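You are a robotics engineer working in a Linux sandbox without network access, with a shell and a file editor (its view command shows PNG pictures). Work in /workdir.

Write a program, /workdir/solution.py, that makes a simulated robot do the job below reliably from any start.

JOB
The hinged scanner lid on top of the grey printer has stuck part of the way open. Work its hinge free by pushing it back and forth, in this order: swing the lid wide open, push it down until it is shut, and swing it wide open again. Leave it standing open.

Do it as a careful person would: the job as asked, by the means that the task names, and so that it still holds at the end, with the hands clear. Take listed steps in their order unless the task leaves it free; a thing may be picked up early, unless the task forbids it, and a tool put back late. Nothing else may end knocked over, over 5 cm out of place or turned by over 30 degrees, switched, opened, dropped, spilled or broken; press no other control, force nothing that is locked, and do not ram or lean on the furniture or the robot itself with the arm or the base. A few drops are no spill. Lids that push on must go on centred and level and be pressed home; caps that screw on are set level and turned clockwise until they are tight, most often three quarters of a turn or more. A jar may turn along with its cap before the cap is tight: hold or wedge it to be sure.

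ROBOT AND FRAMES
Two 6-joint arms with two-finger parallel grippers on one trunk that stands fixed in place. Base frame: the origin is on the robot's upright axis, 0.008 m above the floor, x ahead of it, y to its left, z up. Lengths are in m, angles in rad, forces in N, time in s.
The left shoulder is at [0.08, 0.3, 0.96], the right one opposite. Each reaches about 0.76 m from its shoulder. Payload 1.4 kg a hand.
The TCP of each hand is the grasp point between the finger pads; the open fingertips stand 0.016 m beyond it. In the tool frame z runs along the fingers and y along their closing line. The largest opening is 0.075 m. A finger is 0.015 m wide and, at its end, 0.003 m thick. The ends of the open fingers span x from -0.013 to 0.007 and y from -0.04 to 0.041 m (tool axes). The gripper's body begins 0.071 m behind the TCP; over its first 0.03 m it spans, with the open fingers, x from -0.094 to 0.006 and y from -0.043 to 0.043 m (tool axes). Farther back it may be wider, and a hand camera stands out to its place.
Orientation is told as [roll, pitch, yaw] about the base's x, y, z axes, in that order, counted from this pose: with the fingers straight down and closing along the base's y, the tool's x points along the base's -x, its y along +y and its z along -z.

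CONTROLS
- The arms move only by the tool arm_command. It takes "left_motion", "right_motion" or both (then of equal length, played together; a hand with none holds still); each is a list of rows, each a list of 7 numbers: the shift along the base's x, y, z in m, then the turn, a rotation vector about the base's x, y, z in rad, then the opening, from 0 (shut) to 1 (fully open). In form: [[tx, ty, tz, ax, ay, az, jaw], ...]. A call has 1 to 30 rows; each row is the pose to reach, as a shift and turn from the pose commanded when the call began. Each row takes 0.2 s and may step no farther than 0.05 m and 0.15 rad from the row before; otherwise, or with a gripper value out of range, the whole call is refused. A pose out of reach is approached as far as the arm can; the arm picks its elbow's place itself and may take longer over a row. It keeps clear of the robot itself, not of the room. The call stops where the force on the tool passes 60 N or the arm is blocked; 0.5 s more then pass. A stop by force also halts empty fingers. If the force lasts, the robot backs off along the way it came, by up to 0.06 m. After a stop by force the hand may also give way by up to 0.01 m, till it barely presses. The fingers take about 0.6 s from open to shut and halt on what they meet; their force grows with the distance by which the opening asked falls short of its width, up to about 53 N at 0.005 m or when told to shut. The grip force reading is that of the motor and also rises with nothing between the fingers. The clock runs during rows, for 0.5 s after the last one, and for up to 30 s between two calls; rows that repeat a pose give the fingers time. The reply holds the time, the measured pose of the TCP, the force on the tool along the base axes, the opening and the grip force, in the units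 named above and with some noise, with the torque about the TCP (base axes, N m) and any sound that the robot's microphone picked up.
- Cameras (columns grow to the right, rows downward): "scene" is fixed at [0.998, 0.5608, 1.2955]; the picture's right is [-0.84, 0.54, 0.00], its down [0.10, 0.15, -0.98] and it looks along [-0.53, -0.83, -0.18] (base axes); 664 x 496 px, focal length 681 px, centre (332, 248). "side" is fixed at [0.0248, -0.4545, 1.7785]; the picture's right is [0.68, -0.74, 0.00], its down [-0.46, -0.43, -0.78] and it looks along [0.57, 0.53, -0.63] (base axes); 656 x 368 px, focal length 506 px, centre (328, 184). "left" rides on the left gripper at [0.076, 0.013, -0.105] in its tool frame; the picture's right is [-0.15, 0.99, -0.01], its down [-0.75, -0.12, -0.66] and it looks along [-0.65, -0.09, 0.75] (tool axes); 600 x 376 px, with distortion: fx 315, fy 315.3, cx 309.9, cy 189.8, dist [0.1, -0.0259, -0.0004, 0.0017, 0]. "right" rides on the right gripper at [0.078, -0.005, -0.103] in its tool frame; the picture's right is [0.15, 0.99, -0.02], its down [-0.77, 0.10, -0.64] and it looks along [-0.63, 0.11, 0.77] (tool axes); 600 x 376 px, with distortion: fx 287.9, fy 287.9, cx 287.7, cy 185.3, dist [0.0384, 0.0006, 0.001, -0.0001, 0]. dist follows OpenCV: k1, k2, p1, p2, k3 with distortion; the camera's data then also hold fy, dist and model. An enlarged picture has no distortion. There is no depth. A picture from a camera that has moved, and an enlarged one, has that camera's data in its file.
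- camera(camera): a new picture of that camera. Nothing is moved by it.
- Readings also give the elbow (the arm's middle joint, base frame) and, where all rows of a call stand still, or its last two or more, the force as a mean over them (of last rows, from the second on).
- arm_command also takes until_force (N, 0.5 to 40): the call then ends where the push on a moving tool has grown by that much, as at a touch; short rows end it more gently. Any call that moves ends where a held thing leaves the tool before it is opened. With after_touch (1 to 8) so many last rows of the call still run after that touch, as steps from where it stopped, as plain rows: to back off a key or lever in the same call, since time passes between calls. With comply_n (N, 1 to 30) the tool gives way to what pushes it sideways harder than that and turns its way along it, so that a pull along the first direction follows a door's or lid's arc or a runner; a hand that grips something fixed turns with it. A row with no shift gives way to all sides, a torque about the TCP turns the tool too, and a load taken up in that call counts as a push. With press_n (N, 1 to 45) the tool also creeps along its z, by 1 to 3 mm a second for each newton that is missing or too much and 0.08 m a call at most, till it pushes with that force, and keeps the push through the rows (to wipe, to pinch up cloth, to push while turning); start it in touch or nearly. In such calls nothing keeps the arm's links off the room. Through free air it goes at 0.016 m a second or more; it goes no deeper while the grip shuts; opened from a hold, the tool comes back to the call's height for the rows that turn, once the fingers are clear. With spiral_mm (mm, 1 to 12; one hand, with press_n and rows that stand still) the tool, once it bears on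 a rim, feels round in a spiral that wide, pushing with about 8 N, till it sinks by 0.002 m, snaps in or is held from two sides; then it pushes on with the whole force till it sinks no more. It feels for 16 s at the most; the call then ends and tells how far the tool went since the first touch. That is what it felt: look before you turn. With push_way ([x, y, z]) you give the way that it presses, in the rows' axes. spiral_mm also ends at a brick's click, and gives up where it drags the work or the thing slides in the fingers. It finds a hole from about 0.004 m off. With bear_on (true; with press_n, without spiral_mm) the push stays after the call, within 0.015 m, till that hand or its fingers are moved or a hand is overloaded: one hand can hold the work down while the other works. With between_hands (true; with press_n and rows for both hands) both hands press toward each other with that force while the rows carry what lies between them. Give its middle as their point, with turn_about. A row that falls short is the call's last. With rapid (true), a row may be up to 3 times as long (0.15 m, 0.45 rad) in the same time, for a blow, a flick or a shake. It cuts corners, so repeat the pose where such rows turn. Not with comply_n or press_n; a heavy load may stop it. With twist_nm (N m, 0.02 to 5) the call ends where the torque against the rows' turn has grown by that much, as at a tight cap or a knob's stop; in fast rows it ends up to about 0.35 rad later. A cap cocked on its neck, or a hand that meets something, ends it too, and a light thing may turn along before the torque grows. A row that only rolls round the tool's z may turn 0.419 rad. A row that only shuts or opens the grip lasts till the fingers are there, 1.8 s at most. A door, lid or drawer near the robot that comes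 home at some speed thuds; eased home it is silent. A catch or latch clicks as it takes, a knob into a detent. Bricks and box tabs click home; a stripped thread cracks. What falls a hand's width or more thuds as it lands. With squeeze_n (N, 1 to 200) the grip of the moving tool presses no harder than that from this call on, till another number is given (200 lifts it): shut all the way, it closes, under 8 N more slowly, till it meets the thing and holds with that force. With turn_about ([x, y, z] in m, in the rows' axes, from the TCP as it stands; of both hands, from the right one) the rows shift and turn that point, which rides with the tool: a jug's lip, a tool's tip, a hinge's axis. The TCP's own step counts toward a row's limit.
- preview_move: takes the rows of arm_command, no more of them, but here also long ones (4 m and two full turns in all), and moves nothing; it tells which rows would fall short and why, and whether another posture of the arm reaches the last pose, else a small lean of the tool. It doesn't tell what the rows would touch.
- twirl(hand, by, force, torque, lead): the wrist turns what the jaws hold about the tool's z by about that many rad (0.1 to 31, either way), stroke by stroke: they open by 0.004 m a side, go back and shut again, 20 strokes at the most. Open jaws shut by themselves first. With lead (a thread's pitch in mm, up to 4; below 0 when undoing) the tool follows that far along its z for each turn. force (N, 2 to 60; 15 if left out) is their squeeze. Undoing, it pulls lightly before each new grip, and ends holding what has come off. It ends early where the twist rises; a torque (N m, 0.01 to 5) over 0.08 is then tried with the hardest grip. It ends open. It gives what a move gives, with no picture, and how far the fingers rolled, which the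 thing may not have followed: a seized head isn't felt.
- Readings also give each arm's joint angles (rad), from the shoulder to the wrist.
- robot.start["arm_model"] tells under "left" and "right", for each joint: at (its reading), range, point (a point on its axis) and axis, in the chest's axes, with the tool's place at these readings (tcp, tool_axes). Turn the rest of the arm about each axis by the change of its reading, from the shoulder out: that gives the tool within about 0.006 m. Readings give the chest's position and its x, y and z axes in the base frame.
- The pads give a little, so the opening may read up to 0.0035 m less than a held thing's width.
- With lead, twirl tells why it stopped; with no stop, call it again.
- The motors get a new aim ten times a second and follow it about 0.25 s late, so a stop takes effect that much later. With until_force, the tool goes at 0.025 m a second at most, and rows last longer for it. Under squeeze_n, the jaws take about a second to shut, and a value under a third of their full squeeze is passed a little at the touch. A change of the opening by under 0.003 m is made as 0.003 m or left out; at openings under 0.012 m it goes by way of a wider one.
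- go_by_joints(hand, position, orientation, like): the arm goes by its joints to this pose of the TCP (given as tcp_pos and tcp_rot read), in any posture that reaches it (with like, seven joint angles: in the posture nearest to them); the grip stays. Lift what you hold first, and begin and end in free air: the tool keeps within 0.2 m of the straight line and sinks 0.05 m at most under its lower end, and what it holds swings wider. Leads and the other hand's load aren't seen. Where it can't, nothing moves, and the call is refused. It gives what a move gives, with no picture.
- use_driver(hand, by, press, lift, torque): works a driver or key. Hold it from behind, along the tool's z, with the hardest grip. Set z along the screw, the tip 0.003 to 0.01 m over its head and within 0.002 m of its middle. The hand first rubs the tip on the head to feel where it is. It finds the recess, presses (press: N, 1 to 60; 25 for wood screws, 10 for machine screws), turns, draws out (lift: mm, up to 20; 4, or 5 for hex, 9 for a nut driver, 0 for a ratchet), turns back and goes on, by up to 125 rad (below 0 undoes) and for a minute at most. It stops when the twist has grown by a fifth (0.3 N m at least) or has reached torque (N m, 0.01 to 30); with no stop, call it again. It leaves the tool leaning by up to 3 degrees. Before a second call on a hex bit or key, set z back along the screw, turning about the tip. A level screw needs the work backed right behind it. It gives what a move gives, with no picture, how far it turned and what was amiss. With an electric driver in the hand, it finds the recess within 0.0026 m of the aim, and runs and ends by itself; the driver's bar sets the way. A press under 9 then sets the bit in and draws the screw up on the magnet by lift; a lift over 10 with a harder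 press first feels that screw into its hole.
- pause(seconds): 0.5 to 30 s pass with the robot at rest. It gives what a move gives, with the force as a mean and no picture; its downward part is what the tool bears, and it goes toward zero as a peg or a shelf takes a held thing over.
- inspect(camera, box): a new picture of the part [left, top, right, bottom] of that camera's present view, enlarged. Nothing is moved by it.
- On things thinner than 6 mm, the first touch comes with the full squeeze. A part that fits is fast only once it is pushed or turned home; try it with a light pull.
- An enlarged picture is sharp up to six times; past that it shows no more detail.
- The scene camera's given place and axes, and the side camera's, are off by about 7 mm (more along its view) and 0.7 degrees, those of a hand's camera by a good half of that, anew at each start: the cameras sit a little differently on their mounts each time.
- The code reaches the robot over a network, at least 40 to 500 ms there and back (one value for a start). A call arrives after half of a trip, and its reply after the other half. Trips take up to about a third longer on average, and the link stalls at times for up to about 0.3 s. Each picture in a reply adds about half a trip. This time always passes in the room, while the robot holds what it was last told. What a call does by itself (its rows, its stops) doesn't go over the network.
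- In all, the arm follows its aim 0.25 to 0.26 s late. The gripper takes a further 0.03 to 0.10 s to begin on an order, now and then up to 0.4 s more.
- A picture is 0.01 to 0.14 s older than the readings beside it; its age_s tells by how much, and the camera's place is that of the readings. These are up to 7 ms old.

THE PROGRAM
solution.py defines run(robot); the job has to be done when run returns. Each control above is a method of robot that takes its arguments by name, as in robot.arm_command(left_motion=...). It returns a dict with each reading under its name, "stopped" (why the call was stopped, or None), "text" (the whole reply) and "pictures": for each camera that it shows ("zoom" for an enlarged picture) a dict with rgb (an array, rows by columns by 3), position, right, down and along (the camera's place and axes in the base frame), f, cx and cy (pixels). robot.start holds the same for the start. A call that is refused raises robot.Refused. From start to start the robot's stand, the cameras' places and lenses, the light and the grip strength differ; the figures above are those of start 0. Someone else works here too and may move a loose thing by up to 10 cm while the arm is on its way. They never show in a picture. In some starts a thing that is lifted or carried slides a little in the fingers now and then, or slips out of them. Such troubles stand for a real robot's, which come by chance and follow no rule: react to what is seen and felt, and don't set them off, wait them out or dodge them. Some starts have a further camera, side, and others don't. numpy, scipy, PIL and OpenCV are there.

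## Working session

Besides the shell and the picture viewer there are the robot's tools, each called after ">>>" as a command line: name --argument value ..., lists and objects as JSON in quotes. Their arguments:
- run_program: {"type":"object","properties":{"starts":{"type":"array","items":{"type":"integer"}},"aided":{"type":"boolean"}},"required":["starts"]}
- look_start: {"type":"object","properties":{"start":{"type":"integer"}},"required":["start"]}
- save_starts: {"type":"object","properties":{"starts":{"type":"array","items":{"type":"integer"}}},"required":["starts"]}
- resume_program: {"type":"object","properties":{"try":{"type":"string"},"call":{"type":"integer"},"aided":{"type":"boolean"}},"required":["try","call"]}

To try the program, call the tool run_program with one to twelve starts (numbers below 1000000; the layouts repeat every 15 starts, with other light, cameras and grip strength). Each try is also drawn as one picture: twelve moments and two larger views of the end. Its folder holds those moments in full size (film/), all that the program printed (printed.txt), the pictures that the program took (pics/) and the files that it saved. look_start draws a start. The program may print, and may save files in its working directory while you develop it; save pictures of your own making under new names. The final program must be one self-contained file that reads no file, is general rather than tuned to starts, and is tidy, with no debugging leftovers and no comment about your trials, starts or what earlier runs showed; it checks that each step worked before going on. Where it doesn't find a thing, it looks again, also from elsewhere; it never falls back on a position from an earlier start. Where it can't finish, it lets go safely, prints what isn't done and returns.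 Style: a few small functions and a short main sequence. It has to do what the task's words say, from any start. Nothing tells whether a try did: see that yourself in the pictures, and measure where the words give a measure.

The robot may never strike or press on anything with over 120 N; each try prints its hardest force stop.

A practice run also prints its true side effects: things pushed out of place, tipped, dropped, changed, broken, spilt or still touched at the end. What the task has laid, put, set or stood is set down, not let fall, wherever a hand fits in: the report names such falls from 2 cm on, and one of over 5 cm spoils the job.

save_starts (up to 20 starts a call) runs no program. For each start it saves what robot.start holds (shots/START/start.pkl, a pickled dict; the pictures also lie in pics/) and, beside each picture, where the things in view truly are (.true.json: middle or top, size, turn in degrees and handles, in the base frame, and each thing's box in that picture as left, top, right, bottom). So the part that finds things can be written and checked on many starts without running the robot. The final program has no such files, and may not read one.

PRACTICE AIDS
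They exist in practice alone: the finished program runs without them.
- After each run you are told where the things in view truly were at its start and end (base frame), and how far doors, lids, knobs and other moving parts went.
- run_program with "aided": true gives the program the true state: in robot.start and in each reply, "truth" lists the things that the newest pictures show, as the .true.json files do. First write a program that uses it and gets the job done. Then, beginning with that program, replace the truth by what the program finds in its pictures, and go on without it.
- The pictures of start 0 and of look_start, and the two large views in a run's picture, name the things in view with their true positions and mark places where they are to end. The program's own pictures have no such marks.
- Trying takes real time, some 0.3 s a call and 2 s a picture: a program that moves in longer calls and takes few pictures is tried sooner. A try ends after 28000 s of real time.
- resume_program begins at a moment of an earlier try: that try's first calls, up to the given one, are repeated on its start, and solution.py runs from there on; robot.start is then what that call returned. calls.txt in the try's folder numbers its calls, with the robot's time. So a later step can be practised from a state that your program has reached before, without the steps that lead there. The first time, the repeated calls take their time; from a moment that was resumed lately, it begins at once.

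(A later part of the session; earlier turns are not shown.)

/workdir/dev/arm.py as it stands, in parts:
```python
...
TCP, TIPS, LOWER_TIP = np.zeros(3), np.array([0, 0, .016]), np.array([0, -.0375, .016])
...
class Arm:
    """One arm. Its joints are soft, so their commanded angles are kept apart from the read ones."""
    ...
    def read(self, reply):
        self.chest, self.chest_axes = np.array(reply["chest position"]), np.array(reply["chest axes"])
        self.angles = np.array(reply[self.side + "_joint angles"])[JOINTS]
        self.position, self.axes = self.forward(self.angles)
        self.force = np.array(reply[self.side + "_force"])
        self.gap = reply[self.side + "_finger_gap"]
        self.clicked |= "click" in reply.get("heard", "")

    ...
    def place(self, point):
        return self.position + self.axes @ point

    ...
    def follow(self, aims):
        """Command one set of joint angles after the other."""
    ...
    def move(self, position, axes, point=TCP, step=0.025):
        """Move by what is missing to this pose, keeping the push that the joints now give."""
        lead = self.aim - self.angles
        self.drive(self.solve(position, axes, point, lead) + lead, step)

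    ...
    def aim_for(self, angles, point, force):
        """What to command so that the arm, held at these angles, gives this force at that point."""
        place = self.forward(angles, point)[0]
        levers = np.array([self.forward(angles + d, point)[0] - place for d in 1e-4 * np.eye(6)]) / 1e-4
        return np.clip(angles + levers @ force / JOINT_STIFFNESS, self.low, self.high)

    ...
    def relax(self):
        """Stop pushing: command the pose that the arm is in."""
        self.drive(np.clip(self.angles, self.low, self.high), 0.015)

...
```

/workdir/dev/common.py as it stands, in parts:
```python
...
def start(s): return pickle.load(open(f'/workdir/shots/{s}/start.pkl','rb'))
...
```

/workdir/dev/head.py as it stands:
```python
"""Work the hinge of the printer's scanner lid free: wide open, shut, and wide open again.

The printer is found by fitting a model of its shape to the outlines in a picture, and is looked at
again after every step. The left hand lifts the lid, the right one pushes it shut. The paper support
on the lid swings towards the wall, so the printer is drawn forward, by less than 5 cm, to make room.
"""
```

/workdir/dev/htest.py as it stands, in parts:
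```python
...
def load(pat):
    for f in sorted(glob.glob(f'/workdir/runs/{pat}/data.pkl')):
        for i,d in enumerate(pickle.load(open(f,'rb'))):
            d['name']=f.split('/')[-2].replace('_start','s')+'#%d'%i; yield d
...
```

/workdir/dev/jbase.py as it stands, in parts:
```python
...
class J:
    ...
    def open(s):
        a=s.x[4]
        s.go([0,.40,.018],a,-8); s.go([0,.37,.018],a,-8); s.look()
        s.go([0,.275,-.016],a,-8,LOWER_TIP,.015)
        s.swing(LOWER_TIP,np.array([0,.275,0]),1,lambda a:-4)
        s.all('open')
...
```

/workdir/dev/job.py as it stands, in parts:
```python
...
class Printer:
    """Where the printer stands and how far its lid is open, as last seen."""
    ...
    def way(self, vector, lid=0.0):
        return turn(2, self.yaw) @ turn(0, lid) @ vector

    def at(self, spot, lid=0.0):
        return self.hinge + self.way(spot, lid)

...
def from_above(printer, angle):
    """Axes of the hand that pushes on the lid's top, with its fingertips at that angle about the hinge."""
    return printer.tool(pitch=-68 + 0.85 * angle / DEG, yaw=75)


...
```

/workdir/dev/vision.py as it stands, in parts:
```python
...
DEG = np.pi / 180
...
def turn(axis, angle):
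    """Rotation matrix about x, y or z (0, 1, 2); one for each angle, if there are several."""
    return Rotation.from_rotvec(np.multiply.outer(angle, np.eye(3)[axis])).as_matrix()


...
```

>>> run_program --starts '[2010,3011,4017,5013,6019,7025,8016,9007,10013,11019,12012,13018]'

```text
start 2010: the program ran to its end; ended at 404 s after 268 calls; force stops 0; side effects: none; picture: runs/033_start2010/film.png
truly, at the start (base frame, m): printer scanner lid middle [0.783, -0.135, 1.017], turned to 12.0 degrees (shut 0.0, open 36.0); printer clean button middle [0.441, -0.116, 0.856], slid to -0.0 (shut 0.0, open 0.003); printer copy button middle [0.471, -0.089, 0.856], slid to -0.0 (shut 0.0, open 0.003); printer scan button middle [0.504, -0.059, 0.856], slid to -0.0 (shut 0.0, open 0.003); printer power button middle [0.538, -0.029, 0.856], slid to -0.0 (shut 0.0, open 0.003); dresser top right drawer middle [0.539, -0.124, 0.582], slid to 0.0 (shut 0.0, open 0.304); paper stack middle [0.627, -0.054, 0.737], turned -138.0 degrees; printer paper tray middle [0.634, -0.062, 0.725], slid to 0.0 (shut 0.0, open 0.17)
truly, at the end (base frame, m): printer scanner lid middle [0.774, -0.134, 1.059], turned to 32.8 degrees (shut 0.0, open 36.0); printer clean button middle [0.41, -0.094, 0.856], slid to -0.0 (shut 0.0, open 0.003); printer copy button middle [0.44, -0.067, 0.856], slid to -0.0 (shut 0.0, open 0.003); printer scan button middle [0.473, -0.037, 0.856], slid to -0.0 (shut 0.0, open 0.003); printer power button middle [0.507, -0.006, 0.856], slid to -0.0 (shut 0.0, open 0.003); dresser top right drawer middle [0.539, -0.124, 0.582], slid to 0.0 (shut 0.0, open 0.304); paper stack middle [0.596, -0.03, 0.737], turned -138.0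 degrees; printer paper tray middle [0.603, -0.038, 0.725], slid to 0.0001 (shut 0.0, open 0.17)
truly, parts that move: printer scanner lid turns from 0 (shut) to 36 (open) degrees: 12 at the start, 0 to 34.4 on the way, 32.8 at the end; printer clean button slides from 0 (shut) to 3 (open) mm: -0 at the start, -0 to -0 on the way, -0 at the end; printer copy button slides from 0 (shut) to 3 (open) mm: -0 at the start, -0 to -0 on the way, -0 at the end; printer scan button slides from 0 (shut) to 3 (open) mm: -0 at the start, -0 to -0 on the way, -0 at the end; printer power button slides from 0 (shut) to 3 (open) mm: -0 at the start, -0 to -0 on the way, -0 at the end; dresser top right drawer slides from 0 (shut) to 304 (open) mm: 0 at the start, 0 to 0 on the way, 0 at the end; printer paper tray slides from 0 (shut) to 170 (open) mm: 0 at the start, 0 to 0.1 on the way, 0.1 at the end; dresser top left drawer slides from 0 (shut) to 304 (open) mm: 0 at the start, 0 to 0 on the way, 0 at the end

start 3011: the program ran to its end; ended at 497 s after 255 calls; force stops 0; side effects: none; picture: runs/033_start3011/film.png
truly, at the start (base frame, m): printer scanner lid middle [0.775, -0.149, 1.017], turned to 12.0 degrees (shut 0.0, open 36.0); printer scan button middle [0.492, -0.091, 0.856], slid to -0.0 (shut 0.0, open 0.003); printer power button middle [0.524, -0.059, 0.856], slid to -0.0 (shut 0.0, open 0.003); dresser top right drawer middle [0.531, -0.153, 0.582], slid to 0.0 (shut 0.0, open 0.304); paper stack middle [0.615, -0.078, 0.737], turned -134.0 degrees; printer paper tray middle [0.622, -0.086, 0.725], slid to 0.0 (shut 0.0, open 0.17); shredder mode dial middle [0.509, 0.314, 0.453], turned to 0.0 degrees (shut 0.0, open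 120.0)
truly, at the end (base frame, m): printer scanner lid middle [0.766, -0.146, 1.061], turned to 33.9 degrees (shut 0.0, open 36.0); printer clean button middle [0.399, -0.13, 0.856], slid to -0.0 (shut 0.0, open 0.003); printer copy button middle [0.426, -0.101, 0.856], slid to -0.0 (shut 0.0, open 0.003); printer scan button middle [0.458, -0.069, 0.856], slid to -0.0 (shut 0.0, open 0.003); printer power button middle [0.489, -0.036, 0.856], slid to -0.0 (shut 0.0, open 0.003); paper stack middle [0.58, -0.054, 0.737], turned -134.0 degrees; printer paper tray middle [0.588, -0.062, 0.725], slid to 0.0 (shut 0.0, open 0.17); dresser top right drawer middle [0.531, -0.153, 0.582], slid to 0.0 (shut 0.0, open 0.304)
truly, parts that move: printer scanner lid turns from 0 (shut) to 36 (open) degrees: 12 at the start, -0 to 34.4 on the way, 33.9 at the end; printer scan button slides from 0 (shut) to 3 (open) mm: -0 at the start, -0 to -0 on the way, -0 at the end; printer power button slides from 0 (shut) to 3 (open) mm: -0 at the start, -0 to -0 on the way, -0 at the end; dresser top right drawer slides from 0 (shut) to 304 (open) mm: 0 at the start, 0 to 0 on the way, 0 at the end; printer paper tray slides from 0 (shut) to 170 (open) mm: 0 at the start, 0 to 0 on the way, 0 at the end; shredder mode dial turns from 0 (shut) to 120 (open) degrees: 0 at the start, 0 to 0 on the way, 0 at the end; dresser top left drawer slides from 0 (shut) to 304 (open) mm: 0 at the start, 0 to 0 on the way, 0 at the end; dresser middle drawer slides from 0 (shut) to 304 (open) mm: 0 at the start, 0 to 0 on the way, 0 at the end

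start 4017: the program ran to its end; ended at 432 s after 269 calls; force stops 0; side effects: none; picture: runs/033_start4017/film.png
truly, at the start (base frame, m): printer scanner lid middle [0.772, -0.087, 1.03], turned to 13.0 degrees (shut 0.0, open 36.0); printer clean button middle [0.429, -0.106, 0.866], slid to -0.0 (shut 0.0, open 0.003); printer copy button middle [0.456, -0.076, 0.866], slid to -0.0 (shut 0.0, open 0.003); printer scan button middle [0.486, -0.043, 0.866], slid to -0.0 (shut 0.0, open 0.003); paper stack middle [0.607, -0.024, 0.747], turned -132.0 degrees; dresser top right drawer middle [0.527, -0.103, 0.592], slid to 0.0 (shut 0.0, open 0.304); printer paper tray middle [0.616, -0.031, 0.735], slid to 0.0 (shut 0.0, open 0.17); shredder mode dial middle [0.483, 0.363, 0.463], turned to 0.0 degrees (shut 0.0, open 120.0)
truly, at the end (base frame, m): printer scanner lid middle [0.763, -0.084, 1.072], turned to 34.6 degrees (shut 0.0, open 36.0); printer clean button middle [0.395, -0.089, 0.866], slid to -0.0 (shut 0.0, open 0.003); printer copy button middle [0.421, -0.059, 0.866], slid to -0.0 (shut 0.0, open 0.003); printer scan button middle [0.45, -0.024, 0.866], slid to -0.0 (shut 0.0, open 0.003); dresser top right drawer middle [0.527, -0.103, 0.592], slid to 0.0 (shut 0.0, open 0.304); paper stack middle [0.57, -0.001, 0.747], turned -130.0 degrees; printer paper tray middle [0.578, -0.008, 0.735], slid to 0.0018 (shut 0.0, open 0.17)
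truly, parts that move: printer scanner lid turns from 0 (shut) to 36 (open) degrees: 13 at the start, -0 to 34.6 on the way, 34.6 at the end; printer clean button slides from 0 (shut) to 3 (open) mm: -0 at the start, -0 to -0 on the way, -0 at the end; printer copy button slides from 0 (shut) to 3 (open) mm: -0 at the start, -0 to -0 on the way, -0 at the end; printer scan button slides from 0 (shut) to 3 (open) mm: -0 at the start, -0 to -0 on the way, -0 at the end; dresser top right drawer slides from 0 (shut) to 304 (open) mm: 0 at the start, 0 to 0 on the way, 0 at the end; printer paper tray slides from 0 (shut) to 170 (open) mm: 0 at the start, 0 to 1.9 on the way, 1.8 at the end; shredder mode dial turns from 0 (shut) to 120 (open) degrees: 0 at the start, 0 to 0 on the way, 0 at the end; dresser top left drawer slides from 0 (shut) to 304 (open) mm: 0 at the start, 0 to 0 on the way, 0 at the end

start 5013: the program ran to its end; ended at 402 s after 255 calls; force stops 0; side effects: none; picture: runs/033_start5013/film.png
truly, at the start (base frame, m): printer scanner lid middle [0.803, -0.052, 1.031], turned to 10.8 degrees (shut 0.0, open 36.0); printer clean button middle [0.464, -0.096, 0.872], slid to -0.0 (shut 0.0, open 0.003); printer copy button middle [0.488, -0.064, 0.872], slid to -0.0 (shut 0.0, open 0.003); printer scan button middle [0.516, -0.029, 0.872], slid to -0.0 (shut 0.0, open 0.003); printer power button middle [0.544, 0.007, 0.872], slid to -0.0 (shut 0.0, open 0.003); dresser top right drawer middle [0.561, -0.086, 0.598], slid to 0.0 (shut 0.0, open 0.304); paper stack middle [0.636, -0.001, 0.754], turned -128.0 degrees; printer paper tray middle [0.645, -0.008, 0.742], slid to 0.0 (shut 0.0, open 0.17); shredder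 mode dial middle [0.486, 0.376, 0.469], turned to 0.0 degrees (shut 0.0, open 120.0)
truly, at the end (base frame, m): printer scanner lid middle [0.795, -0.05, 1.078], turned to 34.4 degrees (shut 0.0, open 36.0); printer clean button middle [0.429, -0.083, 0.872], slid to -0.0 (shut 0.0, open 0.003); printer copy button middle [0.453, -0.051, 0.872], slid to -0.0 (shut 0.0, open 0.003); printer scan button middle [0.479, -0.014, 0.872], slid to -0.0 (shut 0.0, open 0.003); printer power button middle [0.505, 0.022, 0.872], slid to -0.0 (shut 0.0, open 0.003); dresser top right drawer middle [0.561, -0.086, 0.598], slid to 0.0 (shut 0.0, open 0.304); paper stack middle [0.598, 0.017, 0.754], turned -126.0 degrees; printer paper tray middle [0.607, 0.01, 0.742], slid to 0.0 (shut 0.0, open 0.17)
truly, parts that move: printer scanner lid turns from 0 (shut) to 36 (open) degrees: 10.8 at the start, -0 to 34.4 on the way, 34.4 at the end; printer clean button slides from 0 (shut) to 3 (open) mm: -0 at the start, -0 to -0 on the way, -0 at the end; printer copy button slides from 0 (shut) to 3 (open) mm: -0 at the start, -0 to -0 on the way, -0 at the end; printer scan button slides from 0 (shut) to 3 (open) mm: -0 at the start, -0 to -0 on the way, -0 at the end; printer power button slides from 0 (shut) to 3 (open) mm: -0 at the start, -0 to -0 on the way, -0 at the end; dresser top right drawer slides from 0 (shut) to 304 (open) mm: 0 at the start, 0 to 0 on the way, 0 at the end; printer paper tray slides from 0 (shut) to 170 (open) mm: 0 at the start, 0 to 0 on the way, 0 at the end; shredder mode dial turns from 0 (shut) to 120 (open) degrees: 0 at the start, 0 to 0 on the way, 0 at the end

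start 6019: the program ran to its end; ended at 528 s after 306 calls; force stops 0; side effects: none; picture: runs/033_start6019/film.png
truly, at the start (base frame, m): printer scanner lid middle [0.79, -0.125, 1.02], turned to 12.0 degrees (shut 0.0, open 36.0); printer clean button middle [0.448, -0.122, 0.859], slid to -0.0 (shut 0.0, open 0.003); printer copy button middle [0.476, -0.094, 0.859], slid to -0.0 (shut 0.0, open 0.003); printer scan button middle [0.508, -0.062, 0.859], slid to -0.0 (shut 0.0, open 0.003); printer power button middle [0.54, -0.031, 0.859], slid to -0.0 (shut 0.0, open 0.003); dresser top right drawer middle [0.546, -0.126, 0.585], slid to 0.0 (shut 0.0, open 0.304); paper stack middle [0.631, -0.051, 0.74], turned -135.0 degrees; printer paper tray middle [0.639, -0.059, 0.728], slid to 0.0 (shut 0.0, open 0.17)
truly, at the end (base frame, m): printer scanner lid middle [0.779, -0.123, 1.064], turned to 34.3 degrees (shut 0.0, open 36.0); printer clean button middle [0.412, -0.098, 0.859], slid to -0.0 (shut 0.0, open 0.003); printer copy button middle [0.441, -0.07, 0.859], slid to -0.0 (shut 0.0, open 0.003); printer scan button middle [0.472, -0.038, 0.859], slid to -0.0 (shut 0.0, open 0.003); printer power button middle [0.504, -0.006, 0.859], slid to -0.0 (shut 0.0, open 0.003); paper stack middle [0.593, -0.025, 0.74], turned -135.0 degrees; dresser top right drawer middle [0.546, -0.126, 0.585], slid to 0.0 (shut 0.0, open 0.304); printer paper tray middle [0.601, -0.032, 0.728], slid to 0.002 (shut 0.0, open 0.17)
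truly, parts that move: printer scanner lid turns from 0 (shut) to 36 (open) degrees: 12 at the start, -0 to 34.8 on the way, 34.3 at the end; printer clean button slides from 0 (shut) to 3 (open) mm: -0 at the start, -0 to -0 on the way, -0 at the end; printer copy button slides from 0 (shut) to 3 (open) mm: -0 at the start, -0 to -0 on the way, -0 at the end; printer scan button slides from 0 (shut) to 3 (open) mm: -0 at the start, -0 to -0 on the way, -0 at the end; printer power button slides from 0 (shut) to 3 (open) mm: -0 at the start, -0 to -0 on the way, -0 at the end; dresser top right drawer slides from 0 (shut) to 304 (open) mm: 0 at the start, 0 to 0 on the way, 0 at the end; printer paper tray slides from 0 (shut) to 170 (open) mm: 0 at the start, 0 to 2 on the way, 2 at the end; dresser middle drawer slides from 0 (shut) to 304 (open) mm: 0 at the start, 0 to 0 on the way, 0 at the end

start 7025: the program ran to its end; ended at 382 s after 253 calls; force stops 0; side effects: none; picture: runs/033_start7025/film.png
truly, at the start (base frame, m): printer scanner lid middle [0.792, -0.183, 1.032], turned to 13.3 degrees (shut 0.0, open 36.0); printer clean button middle [0.448, -0.177, 0.868], slid to -0.0 (shut 0.0, open 0.003); printer copy button middle [0.477, -0.149, 0.868], slid to -0.0 (shut 0.0, open 0.003); printer scan button middle [0.509, -0.118, 0.868], slid to -0.0 (shut 0.0, open 0.003); dresser top right drawer middle [0.546, -0.181, 0.594], slid to 0.0 (shut 0.0, open 0.304); paper stack middle [0.632, -0.108, 0.749], turned -136.0 degrees; printer paper tray middle [0.64, -0.116, 0.737], slid to 0.0 (shut 0.0, open 0.17); shredder mode dial middle [0.536, 0.287, 0.465], turned to 0.0 degrees (shut 0.0, open 120.0)
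truly, at the end (base frame, m): printer scanner lid middle [0.779, -0.176, 1.068], turned to 31.2 degrees (shut 0.0, open 36.0); printer clean button middle [0.416, -0.156, 0.868], slid to -0.0 (shut 0.0, open 0.003); printer copy button middle [0.444, -0.128, 0.868], slid to -0.0 (shut 0.0, open 0.003); printer scan button middle [0.476, -0.096, 0.868], slid to -0.0 (shut 0.0, open 0.003); printer power button middle [0.508, -0.064, 0.868], slid to -0.0 (shut 0.0, open 0.003); paper stack middle [0.598, -0.084, 0.749], turned -135.0 degrees; printer paper tray middle [0.606, -0.092, 0.737], slid to 0.0 (shut 0.0, open 0.17); dresser top right drawer middle [0.546, -0.181, 0.594], slid to 0.0 (shut 0.0, open 0.304)
truly, parts that move: printer scanner lid turns from 0 (shut) to 36 (open) degrees: 13.3 at the start, 0 to 34.8 on the way, 31.2 at the end; printer clean button slides from 0 (shut) to 3 (open) mm: -0 at the start, -0 to -0 on the way, -0 at the end; printer copy button slides from 0 (shut) to 3 (open) mm: -0 at the start, -0 to -0 on the way, -0 at the end; printer scan button slides from 0 (shut) to 3 (open) mm: -0 at the start, -0 to -0 on the way, -0 at the end; dresser top right drawer slides from 0 (shut) to 304 (open) mm: 0 at the start, 0 to 0 on the way, 0 at the end; printer paper tray slides from 0 (shut) to 170 (open) mm: 0 at the start, 0 to 0.1 on the way, 0 at the end; shredder mode dial turns from 0 (shut) to 120 (open) degrees: 0 at the start, 0 to 0 on the way, 0 at the end; printer power button slides from 0 (shut) to 3 (open) mm: -0 at the start, -0 to -0 on the way, -0 at the end

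start 8016: the program ran to its end; ended at 426 s after 272 calls; force stops 0; side effects: none; picture: runs/033_start8016/film.png
truly, at the start (base frame, m): printer scanner lid middle [0.798, 0.036, 1.022], turned to 11.0 degrees (shut 0.0, open 36.0); printer power button middle [0.538, 0.09, 0.862], slid to -0.0 (shut 0.0, open 0.003); printer scan button middle [0.511, 0.054, 0.862], slid to -0.0 (shut 0.0, open 0.003); printer clean button middle [0.46, -0.014, 0.862], slid to -0.0 (shut 0.0, open 0.003); printer copy button middle [0.484, 0.018, 0.862], slid to -0.0 (shut 0.0, open 0.003); paper stack middle [0.63, 0.084, 0.744], turned -127.0 degrees; printer paper tray middle [0.639, 0.077, 0.732], slid to 0.0 (shut 0.0, open 0.17)
truly, at the end (base frame, m): printer scanner lid middle [0.79, 0.037, 1.068], turned to 34.2 degrees (shut 0.0, open 36.0); printer clean button middle [0.424, 0.003, 0.862], slid to -0.0 (shut 0.0, open 0.003); printer copy button middle [0.447, 0.035, 0.862], slid to -0.0 (shut 0.0, open 0.003); printer power button middle [0.5, 0.108, 0.862], slid to -0.0 (shut 0.0, open 0.003)
truly, parts that move: printer scanner lid turns from 0 (shut) to 36 (open) degrees: 11 at the start, 0 to 34.3 on the way, 34.2 at the end; printer power button slides from 0 (shut) to 3 (open) mm: -0 at the start, -0 to -0 on the way, -0 at the end; printer scan button slides from 0 (shut) to 3 (open) mm: -0 at the start, -0 to -0 on the way, -0 at the end; printer clean button slides from 0 (shut) to 3 (open) mm: -0 at the start, -0 to -0 on the way, -0 at the end; printer copy button slides from 0 (shut) to 3 (open) mm: -0 at the start, -0 to -0 on the way, -0 at the end; printer paper tray slides from 0 (shut) to 170 (open)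 mm: 0 at the start, 0 to 1.5 on the way, 1.5 at the end; dresser top left drawer slides from 0 (shut) to 304 (open) mm: 0 at the start, 0 to 0 on the way, 0 at the end; dresser top right drawer slides from 0 (shut) to 304 (open) mm: 0 at the start, 0 to 0 on the way, 0 at the end

start 9007: the program ran to its end; ended at 409 s after 253 calls; force stops 0; side effects: none; picture: runs/033_start9007/film.png
truly, at the start (base frame, m): printer scanner lid middle [0.775, -0.164, 1.033], turned to 12.0 degrees (shut 0.0, open 36.0); printer clean button middle [0.432, -0.161, 0.872], slid to -0.0 (shut 0.0, open 0.003); printer copy button middle [0.46, -0.133, 0.872], slid to -0.0 (shut 0.0, open 0.003); printer scan button middle [0.492, -0.102, 0.872], slid to -0.0 (shut 0.0, open 0.003); printer power button middle [0.524, -0.07, 0.872], slid to -0.0 (shut 0.0, open 0.003); dresser top right drawer middle [0.53, -0.165, 0.598], slid to 0.0 (shut 0.0, open 0.304); paper stack middle [0.615, -0.09, 0.753], turned -135.0 degrees; printer paper tray middle [0.623, -0.098, 0.741], slid to 0.0 (shut 0.0, open 0.17); shredder mode dial middle [0.515, 0.303, 0.469], turned to 0.0 degrees (shut 0.0, open 120.0)
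truly, at the end (base frame, m): printer scanner lid middle [0.766, -0.16, 1.076], turned to 33.5 degrees (shut 0.0, open 36.0); printer clean button middle [0.4, -0.151, 0.872], slid to -0.0 (shut 0.0, open 0.003); printer copy button middle [0.427, -0.121, 0.872], slid to -0.0 (shut 0.0, open 0.003); printer scan button middle [0.457, -0.088, 0.872], slid to -0.0 (shut 0.0, open 0.003); printer power button middle [0.488, -0.055, 0.872], slid to -0.0 (shut 0.0, open 0.003); paper stack middle [0.578, -0.07, 0.753], turned -133.0 degrees; printer paper tray middle [0.586, -0.078, 0.741], slid to 0.0021 (shut 0.0, open 0.17); dresser top right drawer middle [0.53, -0.165, 0.598], slid to 0.0 (shut 0.0, open 0.304)
truly, parts that move: printer scanner lid turns from 0 (shut) to 36 (open) degrees: 12 at the start, -0 to 33.7 on the way, 33.5 at the end; printer clean button slides from 0 (shut) to 3 (open) mm: -0 at the start, -0 to -0 on the way, -0 at the end; printer copy button slides from 0 (shut) to 3 (open) mm: -0 at the start, -0 to -0 on the way, -0 at the end; printer scan button slides from 0 (shut) to 3 (open) mm: -0 at the start, -0 to -0 on the way, -0 at the end; printer power button slides from 0 (shut) to 3 (open) mm: -0 at the start, -0 to -0 on the way, -0 at the end; dresser top right drawer slides from 0 (shut) to 304 (open) mm: 0 at the start, 0 to 0 on the way, 0 at the end; printer paper tray slides from 0 (shut) to 170 (open) mm: 0 at the start, 0 to 2.1 on the way, 2.1 at the end; shredder mode dial turns from 0 (shut) to 120 (open) degrees: 0 at the start, 0 to 0 on the way, 0 at the end

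start 10013: the program ran to its end; ended at 395 s after 250 calls; force stops 0; side effects: none; picture: runs/033_start10013/film.png
truly, at the start (base frame, m): printer scanner lid middle [0.775, -0.102, 1.038], turned to 13.7 degrees (shut 0.0, open 36.0); printer clean button middle [0.432, -0.124, 0.872], slid to -0.0 (shut 0.0, open 0.003); printer copy button middle [0.458, -0.094, 0.872], slid to -0.0 (shut 0.0, open 0.003); printer scan button middle [0.488, -0.06, 0.872], slid to -0.0 (shut 0.0, open 0.003); printer power button middle [0.517, -0.026, 0.872], slid to -0.0 (shut 0.0, open 0.003); dresser top right drawer middle [0.53, -0.12, 0.598], slid to 0.0 (shut 0.0, open 0.304); paper stack middle [0.609, -0.04, 0.754], turned -131.0 degrees; printer paper tray middle [0.617, -0.047, 0.742], slid to 0.0 (shut 0.0, open 0.17); shredder mode dial middle [0.48, 0.346, 0.469], turned to 0.0 degrees (shut 0.0, open 120.0)
truly, at the end (base frame, m): printer scanner lid middle [0.762, -0.098, 1.077], turned to 33.6 degrees (shut 0.0, open 36.0); printer clean button middle [0.396, -0.101, 0.872], slid to -0.0 (shut 0.0, open 0.003); printer copy button middle [0.422, -0.07, 0.872], slid to -0.0 (shut 0.0, open 0.003); printer scan button middle [0.451, -0.036, 0.872], slid to -0.0 (shut 0.0, open 0.003); printer power button middle [0.481, -0.002, 0.872], slid to -0.0 (shut 0.0, open 0.003); dresser top right drawer middle [0.53, -0.12, 0.598], slid to 0.0 (shut 0.0, open 0.304); paper stack middle [0.573, -0.016, 0.754], turned -131.0 degrees; printer paper tray middle [0.581, -0.023, 0.742], slid to 0.0 (shut 0.0, open 0.17)
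truly, parts that move: printer scanner lid turns from 0 (shut) to 36 (open) degrees: 13.7 at the start, -0 to 33.9 on the way, 33.6 at the end; printer clean button slides from 0 (shut) to 3 (open) mm: -0 at the start, -0 to -0 on the way, -0 at the end; printer copy button slides from 0 (shut) to 3 (open) mm: -0 at the start, -0 to -0 on the way, -0 at the end; printer scan button slides from 0 (shut) to 3 (open) mm: -0 at the start, -0 to -0 on the way, -0 at the end; printer power button slides from 0 (shut) to 3 (open) mm: -0 at the start, -0 to -0 on the way, -0 at the end; dresser top right drawer slides from 0 (shut) to 304 (open) mm: 0 at the start, 0 to 0 on the way, 0 at the end; printer paper tray slides from 0 (shut) to 170 (open) mm: 0 at the start, 0 to 0 on the way, 0 at the end; shredder mode dial turns from 0 (shut) to 120 (open) degrees: 0 at the start, 0 to 0 on the way, 0 at the end

start 11019: the program ran to its end; ended at 403 s after 254 calls; force stops 0; side effects: none; picture: runs/033_start11019/film.png
truly, at the start (base frame, m): printer scanner lid middle [0.784, -0.024, 1.023], turned to 14.0 degrees (shut 0.0, open 36.0); printer clean button middle [0.444, -0.074, 0.857], slid to -0.0 (shut 0.0, open 0.003); printer copy button middle [0.468, -0.042, 0.857], slid to -0.0 (shut 0.0, open 0.003); printer power button middle [0.521, 0.031, 0.857], slid to -0.0 (shut 0.0, open 0.003); printer scan button middle [0.494, -0.006, 0.857], slid to -0.0 (shut 0.0, open 0.003); paper stack middle [0.614, 0.025, 0.738], turned -126.0 degrees; printer paper tray middle [0.622, 0.018, 0.726], slid to 0.0 (shut 0.0, open 0.17); dresser top right drawer middle [0.541, -0.062, 0.583], slid to 0.0 (shut 0.0, open 0.304); shredder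 mode dial middle [0.454, 0.398, 0.454], turned to 0.0 degrees (shut 0.0, open 120.0)
truly, at the end (base frame, m): printer scanner lid middle [0.773, -0.021, 1.062], turned to 34.0 degrees (shut 0.0, open 36.0); printer clean button middle [0.408, -0.057, 0.857], slid to -0.0 (shut 0.0, open 0.003); printer copy button middle [0.431, -0.024, 0.857], slid to -0.0 (shut 0.0, open 0.003); printer scan button middle [0.457, 0.012, 0.857], slid to -0.0 (shut 0.0, open 0.003); printer power button middle [0.484, 0.049, 0.857], slid to -0.0 (shut 0.0, open 0.003); dresser top right drawer middle [0.541, -0.062, 0.583], slid to 0.0 (shut 0.0, open 0.304); paper stack middle [0.576, 0.044, 0.738], turned -126.0 degrees; printer paper tray middle [0.585, 0.038, 0.726], slid to 0.0 (shut 0.0, open 0.17)
truly, parts that move: printer scanner lid turns from 0 (shut) to 36 (open) degrees: 14 at the start, -0 to 34 on the way, 34 at the end; printer clean button slides from 0 (shut) to 3 (open) mm: -0 at the start, -0 to -0 on the way, -0 at the end; printer copy button slides from 0 (shut) to 3 (open) mm: -0 at the start, -0 to -0 on the way, -0 at the end; printer power button slides from 0 (shut) to 3 (open) mm: -0 at the start, -0 to -0 on the way, -0 at the end; printer scan button slides from 0 (shut) to 3 (open) mm: -0 at the start, -0 to -0 on the way, -0 at the end; printer paper tray slides from 0 (shut) to 170 (open) mm: 0 at the start, 0 to 0 on the way, 0 at the end; dresser top right drawer slides from 0 (shut) to 304 (open) mm: 0 at the start, 0 to 0 on the way, 0 at the end; shredder mode dial turns from 0 (shut) to 120 (open) degrees: 0 at the start, 0 to 0 on the way, 0 at the end

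start 12012: the program ran to its end; ended at 362 s after 245 calls; force stops 0; side effects: none; picture: runs/033_start12012/film.png
truly, at the start (base frame, m): printer scanner lid middle [0.772, -0.087, 1.03], turned to 13.0 degrees (shut 0.0, open 36.0); printer clean button middle [0.429, -0.106, 0.866], slid to -0.0 (shut 0.0, open 0.003); printer copy button middle [0.456, -0.076, 0.866], slid to -0.0 (shut 0.0, open 0.003); printer scan button middle [0.486, -0.043, 0.866], slid to -0.0 (shut 0.0, open 0.003); printer power button middle [0.516, -0.009, 0.866], slid to -0.0 (shut 0.0, open 0.003); paper stack middle [0.607, -0.024, 0.747], turned -132.0 degrees; dresser top right drawer middle [0.527, -0.103, 0.592], slid to 0.0 (shut 0.0, open 0.304); printer paper tray middle [0.616, -0.031, 0.735], slid to 0.0 (shut 0.0, open 0.17); shredder mode dial middle [0.483, 0.363, 0.463], turned to 0.0 degrees (shut 0.0, open 120.0)
truly, at the end (base frame, m): printer scanner lid middle [0.763, -0.084, 1.071], turned to 33.8 degrees (shut 0.0, open 36.0); printer clean button middle [0.396, -0.086, 0.866], slid to -0.0 (shut 0.0, open 0.003); printer copy button middle [0.422, -0.056, 0.866], slid to -0.0 (shut 0.0, open 0.003); printer scan button middle [0.452, -0.022, 0.866], slid to -0.0 (shut 0.0, open 0.003); printer power button middle [0.481, 0.012, 0.866], slid to -0.0 (shut 0.0, open 0.003); dresser top right drawer middle [0.527, -0.103, 0.592], slid to 0.0 (shut 0.0, open 0.304); paper stack middle [0.573, -0.001, 0.747], turned -131.0 degrees; printer paper tray middle [0.581, -0.009, 0.735], slid to 0.0001 (shut 0.0, open 0.17)
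truly, parts that move: printer scanner lid turns from 0 (shut) to 36 (open) degrees: 13 at the start, -0 to 34.2 on the way, 33.8 at the end; printer clean button slides from 0 (shut) to 3 (open) mm: -0 at the start, -0 to -0 on the way, -0 at the end; printer copy button slides from 0 (shut) to 3 (open) mm: -0 at the start, -0 to -0 on the way, -0 at the end; printer scan button slides from 0 (shut) to 3 (open) mm: -0 at the start, -0 to -0 on the way, -0 at the end; printer power button slides from 0 (shut) to 3 (open) mm: -0 at the start, -0 to -0 on the way, -0 at the end; dresser top right drawer slides from 0 (shut) to 304 (open) mm: 0 at the start, 0 to 0 on the way, 0 at the end; printer paper tray slides from 0 (shut) to 170 (open) mm: 0 at the start, 0 to 0.1 on the way, 0.1 at the end; shredder mode dial turns from 0 (shut) to 120 (open) degrees: 0 at the start, 0 to 0 on the way, 0 at the end

start 13018: the program ran to its end; ended at 655 s after 403 calls; force stops 0; side effects: none; picture: runs/033_start13018/film.png
truly, at the start (base frame, m): printer scanner lid middle [0.768, -0.027, 1.017], turned to 10.8 degrees (shut 0.0, open 36.0); printer clean button middle [0.43, -0.076, 0.858], slid to -0.0 (shut 0.0, open 0.003); printer copy button middle [0.454, -0.044, 0.858], slid to -0.0 (shut 0.0, open 0.003); printer power button middle [0.508, 0.028, 0.858], slid to -0.0 (shut 0.0, open 0.003); paper stack middle [0.601, 0.021, 0.739], turned -127.0 degrees; printer paper tray middle [0.609, 0.014, 0.727], slid to 0.0 (shut 0.0, open 0.17); dresser top right drawer middle [0.528, -0.065, 0.584], slid to 0.0 (shut 0.0, open 0.304); shredder mode dial middle [0.444, 0.396, 0.455], turned to 0.0 degrees (shut 0.0, open 120.0)
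truly, at the end (base frame, m): printer scanner lid middle [0.762, -0.025, 1.064], turned to 34.4 degrees (shut 0.0, open 36.0); printer clean button middle [0.396, -0.061, 0.858], slid to -0.0 (shut 0.0, open 0.003); printer copy button middle [0.419, -0.028, 0.858], slid to -0.0 (shut 0.0, open 0.003); printer power button middle [0.472, 0.045, 0.858], slid to -0.0 (shut 0.0, open 0.003); dresser top right drawer middle [0.528, -0.065, 0.584], slid to 0.0 (shut 0.0, open 0.304); paper stack middle [0.563, 0.041, 0.739], turned -126.0 degrees; printer paper tray middle [0.572, 0.035, 0.727], slid to 0.0019 (shut 0.0, open 0.17)
truly, parts that move: printer scanner lid turns from 0 (shut) to 36 (open) degrees: 10.8 at the start, -0 to 35.7 on the way, 34.4 at the end; printer clean button slides from 0 (shut) to 3 (open) mm: -0 at the start, -0 to -0 on the way, -0 at the end; printer copy button slides from 0 (shut) to 3 (open) mm: -0 at the start, -0 to -0 on the way, -0 at the end; printer power button slides from 0 (shut) to 3 (open) mm: -0 at the start, -0 to -0 on the way, -0 at the end; printer paper tray slides from 0 (shut) to 170 (open) mm: 0 at the start, 0 to 1.9 on the way, 1.9 at the end; dresser top right drawer slides from 0 (shut) to 304 (open) mm: 0 at the start, 0 to 0 on the way, 0 at the end; shredder mode dial turns from 0 (shut) to 120 (open) degrees: 0 at the start, 0 to 0 on the way, 0 at the end; dresser top left drawer slides from 0 (shut) to 304 (open) mm: 0 at the start, 0 to 0 on the way, 0 at the end
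```

```bash
cd /workdir; python3 dev/ls3.py 033; python3 dev/ls2.py 033_start7025 | tail -9 | cut -c1-140; grep -E "swing|BLOCK" runs/033_start7025/log.txt | tail -9 | cut -c1-120;  python3 dev/ls2.py 033_start13018 | grep -E "^==|draw" | cut -c1-110 | head -24
```

```text
10013 q0.69 lift(12.8 r275) draw(16) lift(12.8 r286) down press(20 r288) rel(295) lift(14.2 r287) 
11019 q0.73 lift(12.8 r269) draw(30) lift(13.5 r275) down press(35 r288) rel(300) lift(14.2 r267) 
12012 q0.79 lift(13.5 r269) draw(25) lift(13.5 r282) down press(15 r287) rel(307) lift(13.5 r275) 
13018 q0.65 lift(14.2 r269) draw(33) lift(12.8 r292) draw(3) lift(0 r279) draw(31) lift(14.2 r283) down press(25 r288) rel(298) lift(14.2 r283) 
2010 q0.80 lift(12.8 r271) draw(22) lift(12.8 r279) down BLK BLK press(55 r279) rel(286) lift(13.5 r273) 
3011 q0.74 lift(13.5 r272) draw(20) lift(13.5 r278) down press(25 r288) rel(294) lift(12.8 r273) 
4017 q0.69 lift(13.5 r268) draw(37) lift(13.5 r272) down press(50 r287) rel(300) lift(14.2 r267) 
5013 q0.76 lift(14.2 r272) draw(34) lift(14.2 r281) down press(15 r286) rel(311) lift(15 r283) 
6019 q0.73 lift(13.5 r276) draw(19) lift(12.8 r296 SLID) lift(0 r279) down press(20 r286) rel(297) lift(13.5 r298 SLID) lift(0 r281) 
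7025 q0.76 BLK lift(13.5 r274) draw(25) BLK lift(13.5 r275) down press(15 r286) rel(297) BLK lift(13.5 r260) 
8016 q0.77 lift(13.5 r270) draw(27) lift(13.5 r288) down press(20 r286) rel(314) rel(305) lift(15 r284) 
9007 q0.73 lift(12.8 r274) draw(33) lift(11.2 r292) down press(20 r287) rel(299) lift(13.5 r295) 
== release_catch (-0.013,) -> None
== fit 11 left fit q 0.86 lid 11.5 (8.0) chg [ 8. -3. 1.] yaw 46.4 err [-0.3 -2. 0.8] t 2
== fit 12 left fit q 0.83 lid 11.5 (11.5) chg [-6. 7. -0.] yaw 46.4 err [-0.9 -1.9 1.1] t 1
   creep n17 [0.0, 0.265, 0.036] Fv 8.0
   swing n24 mv [12.0, 12.8, 13.5] r 0.267>0.276 a 10.2>34.4 u 0.001 lag 0.213 
!! BLOCKED stopped in row 2 (left hand): the arm was blocked (hand on something outside); the commanded pose is now the measured one
   swing n1 mv [] r 0.260>0.260 a 25.8>25.8 u -0.001 lag 0.026 
== lift_lid (16.833333333333332,) -> True
== fit 13 left fit q 0.89 lid 30.9 (27.7) chg [ 7. -7. 1.] yaw 46.5 err [-0.3 -2. 0.8] t 1
. lift_lid/swing:12.8 [0.002 0.232 0.136] r 0.269 a 30.3 [ -2. 8. -15.] lag 0.183 gap 0.075
. lift_lid/swing:12.8 [0.002 0.229 0.143] r 0.270 a 32.0 [ 3. -9. -9.] lag 0.180 gap 0.075
. lift_lid/swing:12.8 [0.002 0.227 0.156] r 0.275 a 34.5 [ -2. 12. -12.] lag 0.175 gap 0.075
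. lift_lid/swing:12.0 [0.001 0.227 0.149] r 0.271 a 33.3 [ -1. 8. -12.] lag 0.183 gap 0.075
. lift_lid/swing:13.5 [0.001 0.227 0.151] r 0.272 a 33.6 [ -1. 9. -13.] lag 0.196 gap 0.075
. lift_lid/swing:15.0 [0.001 0.228 0.156] r 0.276 a 34.4 [ -0. 9. -13.] lag 0.213 gap 0.075
!! BLOCKED stopped in row 2 (left hand): the arm was blocked (hand on something outside); the commanded pose is now the 
. lift_lid/swing:15.0 [-0.001 0.234 0.113] r 0.260 a 25.8 [ 3. -6. -1.] lag 0.026 gap 0.075
. lift_lid/swing:15.0/relax [-0.001 0.234 0.123] r 0.265 a 27.7 [-2. 7. -0.] lag 0.010 gap 0.075
== fit 0 scene fit q 0.69 lid 10.8 (11.5) chg [-11. 10. -5.] yaw 52.5 err [-0.2 0.6 -0. ] t 16
== fit 1 left fit q 0.84 lid 10.6 (10.8) chg [ 7. 6. -7.] yaw 52.2 err [ 0.6 -5.8 -0.8] t 1
== fit 2 left fit q 0.72 lid 10.7 (10.6) chg [ 2. 7. -4.] yaw 52.2 err [-0.3 -5.6 -0.9] t 23
== lift_lid (16.5,) -> True
== fit 3 left fit q 0.84 lid 21.1 (21.4) chg [-2. -6. 3.] yaw 52.3 err [ 0.6 -5.8 -0.8] t 1
   draw n18 [0.036, 0.344, -0.108] [0.028, 0.394, -0.109] F -33.0 gap 0.011
== slide_printer (np.float64(0.0431061488160607),) -> None
== fit 4 left fit q 0.83 lid 20.7 (21.1) chg [-9. 0. 2.] yaw 53.1 err [ 0.5 -5.8 -0.8] t 1
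== fit 5 left fit q 0.68 lid 21.0 (20.7) chg [ 4. 3. -3.] yaw 53.0 err [-1. -5.7 -0.7] t 12
== lift_lid (17.166666666666668,) -> True
== fit 6 left fit q 0.81 lid 34.9 (35.6) chg [-4. -3. 3.] yaw 52.9 err [ 0.5 -5.9 -0.8] t 2
   draw n11 [0.033, 0.343, -0.111] [0.035, 0.33, -0.11] F 2.0 gap 0.011
== slide_printer (np.float64(-0.005726062380825861),) -> None
== fit 7 left fit q 0.86 lid 31.4 (34.9) chg [3. 0. 0.] yaw 52.7 err [ 0.6 -5.9 -0.8] t 1
== fit 8 left fit q 0.67 lid 31.9 (31.4) chg [16. 4. -1.] yaw 52.4 err [-1.1 -5.5 -0.8] t 23
== lift_lid (17.833333333333332,) -> True
== fit 9 left fit q 0.86 lid 31.4 (31.7) chg [-15. -4. 1.] yaw 53.2 err [ 0.5 -5.9 -0.8] t 1
   draw n12 [0.035, 0.344, -0.11] [0.033, 0.355, -0.112] F -31.0 gap 0.011
== slide_printer (np.float64(0.006424360887928131),) -> None
== fit 10 left fit q 0.87 lid 31.2 (31.4) chg [-4. -2. 0.] yaw 53.1 err [ 0.5 -5.9 -0.8] t 3
== fit 11 left fit q 0.65 lid 31.7 (31.2) chg [18. 4. -1.] yaw 52.8 err [-1.1 -5.5 -0.8] t 12
== lift_lid (18.5,) -> True
== fit 12 left fit q 0.81 lid 33.7 (33.8) chg [-17. -3. 1.] yaw 53.5 err [ 0.5 -5.9 -0.8] t 2
== fit 13 right fit q 0.84 lid 34.2 (33.7) chg [ 7. -14. 9.] yaw 53.7 err [-3.3 -0.4 -2.5] t 1
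```

```bash
cd /workdir; for s in 2010 4017; do grep -E "press_home|BLOCK|right" runs/033_start$s/log.txt | cut -c1-175; grep lower_lid/swing runs/033_start$s/log.txt | tail -3| cut -c1-120; done; python3 - <<'E'
import pickle,numpy as np
s=pickle.load(open('/workdir/shots/0/start.pkl','rb')); print(s['arm_model']['right']['range'])
E
```

```text
== fit 7 right fit q 0.86 lid 34.2 (33.9) chg [ 7. -10. -9.] yaw 43.5 err [-0.1 -2.4 -0.4] t 2
. press_home/look [-0.225 0.378 0.103] r 0.392 a 15.2 [ 3. -2. 3.] lag 0.003 gap 0.000
== fit 8 right fit q 0.80 lid 2.2 (2.8) chg [-2. -1. -0.] yaw 43.6 err [-0.2 -2.2 -0.5] t 1
. press_home [-0.235 0.288 0.081] r 0.300 a 15.7 [-3. 3. -4.] lag 0.005 gap 0.000
. press_home [-0.227 0.283 0.066] r 0.290 a 13.1 [-0. 0. 1.] lag 0.006 gap 0.000
. press_home [-0.228 0.284 0.048] r 0.288 a 9.6 [-1. -1. 8.] lag 0.021 gap 0.000
. press_home/press:15 [-0.228 0.284 0.048] r 0.288 a 9.5 [-1. -3. 9.] lag 0.020 gap 0.000
. press_home/press:20 [-0.228 0.284 0.048] r 0.288 a 9.5 [-2. -1. 9.] lag 0.020 gap 0.000
. press_home/press:25 [-0.228 0.284 0.047] r 0.288 a 9.3 [-3. 0. 8.] lag 0.020 gap 0.000
. press_home/press:30 [-0.228 0.284 0.047] r 0.288 a 9.4 [-6. 3. 4.] lag 0.020 gap 0.000
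. press_home/press:35 [-0.228 0.284 0.047] r 0.288 a 9.4 [-5. 0. 6.] lag 0.020 gap 0.000
. press_home/press:40 [-0.228 0.285 0.047] r 0.289 a 9.5 [-3. 1. 7.] lag 0.020 gap 0.000
. press_home/press:45 [-0.228 0.284 0.047] r 0.288 a 9.4 [-4. 2. 4.] lag 0.020 gap 0.000
!! BLOCKED stopped in row 14 (right hand): the arm was blocked (hand on something outside); the commanded pose is now the measured one
. press_home/press:50 [-0.215 0.279 0.051] r 0.284 a 10.4 [ 1. -0. 0.] lag 0.002 gap 0.000
!! BLOCKED stopped in row 13 (right hand): the arm was blocked (hand on something outside); the commanded pose is now the measured one
. press_home/press:55 [-0.207 0.276 0.04 ] r 0.279 a 8.3 [-2. 2. -1.] lag 0.001 gap 0.000 CLICK
. press_home/relax [-0.207 0.276 0.041] r 0.279 a 8.4 [-2. 0. -0.] lag 0.000 gap 0.000 CLICK
== press_home () -> None
. lower_lid/swing:7.5 [-0.246 0.262 0.046] r 0.266 a 10.0 [-2. -0. 7.] lag 0.047 gap 0.000
. lower_lid/swing:9.0 [-0.246 0.262 0.045] r 0.266 a 9.8 [ 1. -2. 10.] lag 0.056 gap 0.000
. lower_lid/swing:10.5/relax [-0.245 0.262 0.048] r 0.266 a 10.3 [ 1. -3. 2.] lag 0.002 gap 0.000
== fit 7 right fit q 0.82 lid 34.3 (34.2) chg [-0. 1. 13.] yaw 48.4 err [ 1.4 0.3 -1.4] t 2
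. press_home/look [-0.224 0.376 0.104] r 0.390 a 15.5 [ 3. -1. 2.] lag 0.003 gap 0.000
== fit 8 right fit q 0.69 lid 2.1 (2.0) chg [ 1. 4. -3.] yaw 48.6 err [ 1.2 0.8 -1.8] t 8
. press_home [-0.235 0.289 0.081] r 0.300 a 15.6 [-3. 3. -2.] lag 0.004 gap 0.000
. press_home [-0.228 0.282 0.066] r 0.289 a 13.1 [-0. 1. 2.] lag 0.005 gap 0.000
. press_home [-0.228 0.284 0.046] r 0.288 a 9.2 [-0. -1. 8.] lag 0.019 gap 0.000
. press_home/press:15 [-0.227 0.284 0.046] r 0.288 a 9.2 [-5. 1. 4.] lag 0.019 gap 0.000
. press_home/press:20 [-0.228 0.285 0.045] r 0.288 a 9.1 [-2. -1. 7.] lag 0.018 gap 0.000
. press_home/press:25 [-0.228 0.284 0.045] r 0.288 a 9.0 [-3. 1. 4.] lag 0.018 gap 0.000
. press_home/press:30 [-0.228 0.284 0.046] r 0.288 a 9.1 [-7. 4. 3.] lag 0.018 gap 0.000
. press_home/press:35 [-0.228 0.284 0.045] r 0.288 a 9.1 [-4. 1. 5.] lag 0.018 gap 0.000
. press_home/press:40 [-0.228 0.284 0.045] r 0.288 a 9.0 [-5. 1. 4.] lag 0.018 gap 0.000
. press_home/press:45 [-0.228 0.285 0.045] r 0.288 a 9.0 [-5. 2. 3.] lag 0.018 gap 0.000
. press_home/press:50 [-0.228 0.285 0.036] r 0.287 a 7.1 [ 1. -2. 3.] lag 0.009 gap 0.000 CLICK
. press_home/relax [-0.228 0.285 0.036] r 0.287 a 7.3 [ 1. -0. 1.] lag 0.001 gap 0.000 CLICK
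== press_home () -> None
. lower_lid/swing:6.8 [-0.238 0.264 0.042] r 0.267 a 9.0 [-1. 0. 6.] lag 0.042 gap 0.000
. lower_lid/swing:8.2 [-0.238 0.265 0.041] r 0.268 a 8.9 [-1. -0. 8.] lag 0.050 gap 0.000
. lower_lid/swing:9.8/relax [-0.237 0.264 0.044] r 0.268 a 9.5 [-0. -1. 2.] lag 0.003 gap 0.000
[[-2.58309, 3.01942], [-1.53589, 2.05949], [0.0, 0.0], [0.03491, 3.05433], [-1.53589, 1.53589], [0.03491, 3.10669], [-2.05949, 2.05949]]
```

```bash
cd /workdir; grep -n -E "camera|go_by" runs/033_start2010/calls.txt | tr '\n' ';'; cat > dev/hackC.py <<'E'

def run(robot):
    np.set_printoptions(precision=3,suppress=True)
    arm=Arm(robot,'right'); arm.jaw=0.0; r=robot.start
    arm.read(robot.go_by_joints(hand='right',position=r['right_tcp_pos'],orientation=r['right_tcp_rot'],like=r['right_joint angles'])); arm.aim=arm.angles
    p=Printer(robot); p.hinge,p.yaw,p.lid=np.array(HINGE[:3]),HINGE[3],HINGE[4]; R=turn(2,p.yaw)
    axes=from_above(p,7*DEG)
    for force,tilt in ((35,0),(35,.15),(45,0),(45,.15),(50,.15),(55,.15),(58,.15)):
        for h in (.065,.04): arm.move(p.at([-.23,.284,h]),axes,TIPS,.012)
        a0=arm.aim; ramp=np.linspace(a0,arm.aim_for(arm.angles,TIPS,p.way([tilt*force,0,-force])),12); b=(arm.place(TIPS)-p.hinge)@R
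        try:
            arm.follow([*ramp[1:]]); print(force,tilt,b,(arm.place(TIPS)-p.hinge)@R,np.round(arm.force@R),arm.aim-arm.angles,arm.clicked)
            arm.follow(ramp[::-1])
        except Blocked as e: print(force,tilt,'BLK',str(e)[:60],arm.clicked)
        arm.relax()
    print(arm.angles)
E
python3 - <<'E'
import pickle
x=pickle.load(open('/workdir/runs/033_start2010/data.pkl','rb'))[8]['x']
open('/workdir/dev/hackC.py','a').write('HINGE=%r\n'%[float(v) for v in x[:5]])
E
cp solution.py dev/sol_033.py; cat dev/head.py dev/vision.py dev/arm.py dev/job.py dev/hackC.py > solution.py
```

```text
1:1 0.1 s camera;5:5 13.0 s camera;7:7 17.6 s camera;46:46 70.0 s camera;84:84 115.6 s camera;86:86 121.1 s camera;128:128 175.7 s camera;131:131 185.0 s camera;165:165 230.1 s camera;177:177 278.4 s go_by_joints;179:179 282.1 s go_by_joints;185:185 293.4 s camera;187:187 297.5 s camera;220:220 339.9 s camera;222:222 345.0 s camera;268:268 404.1 s camera;
```

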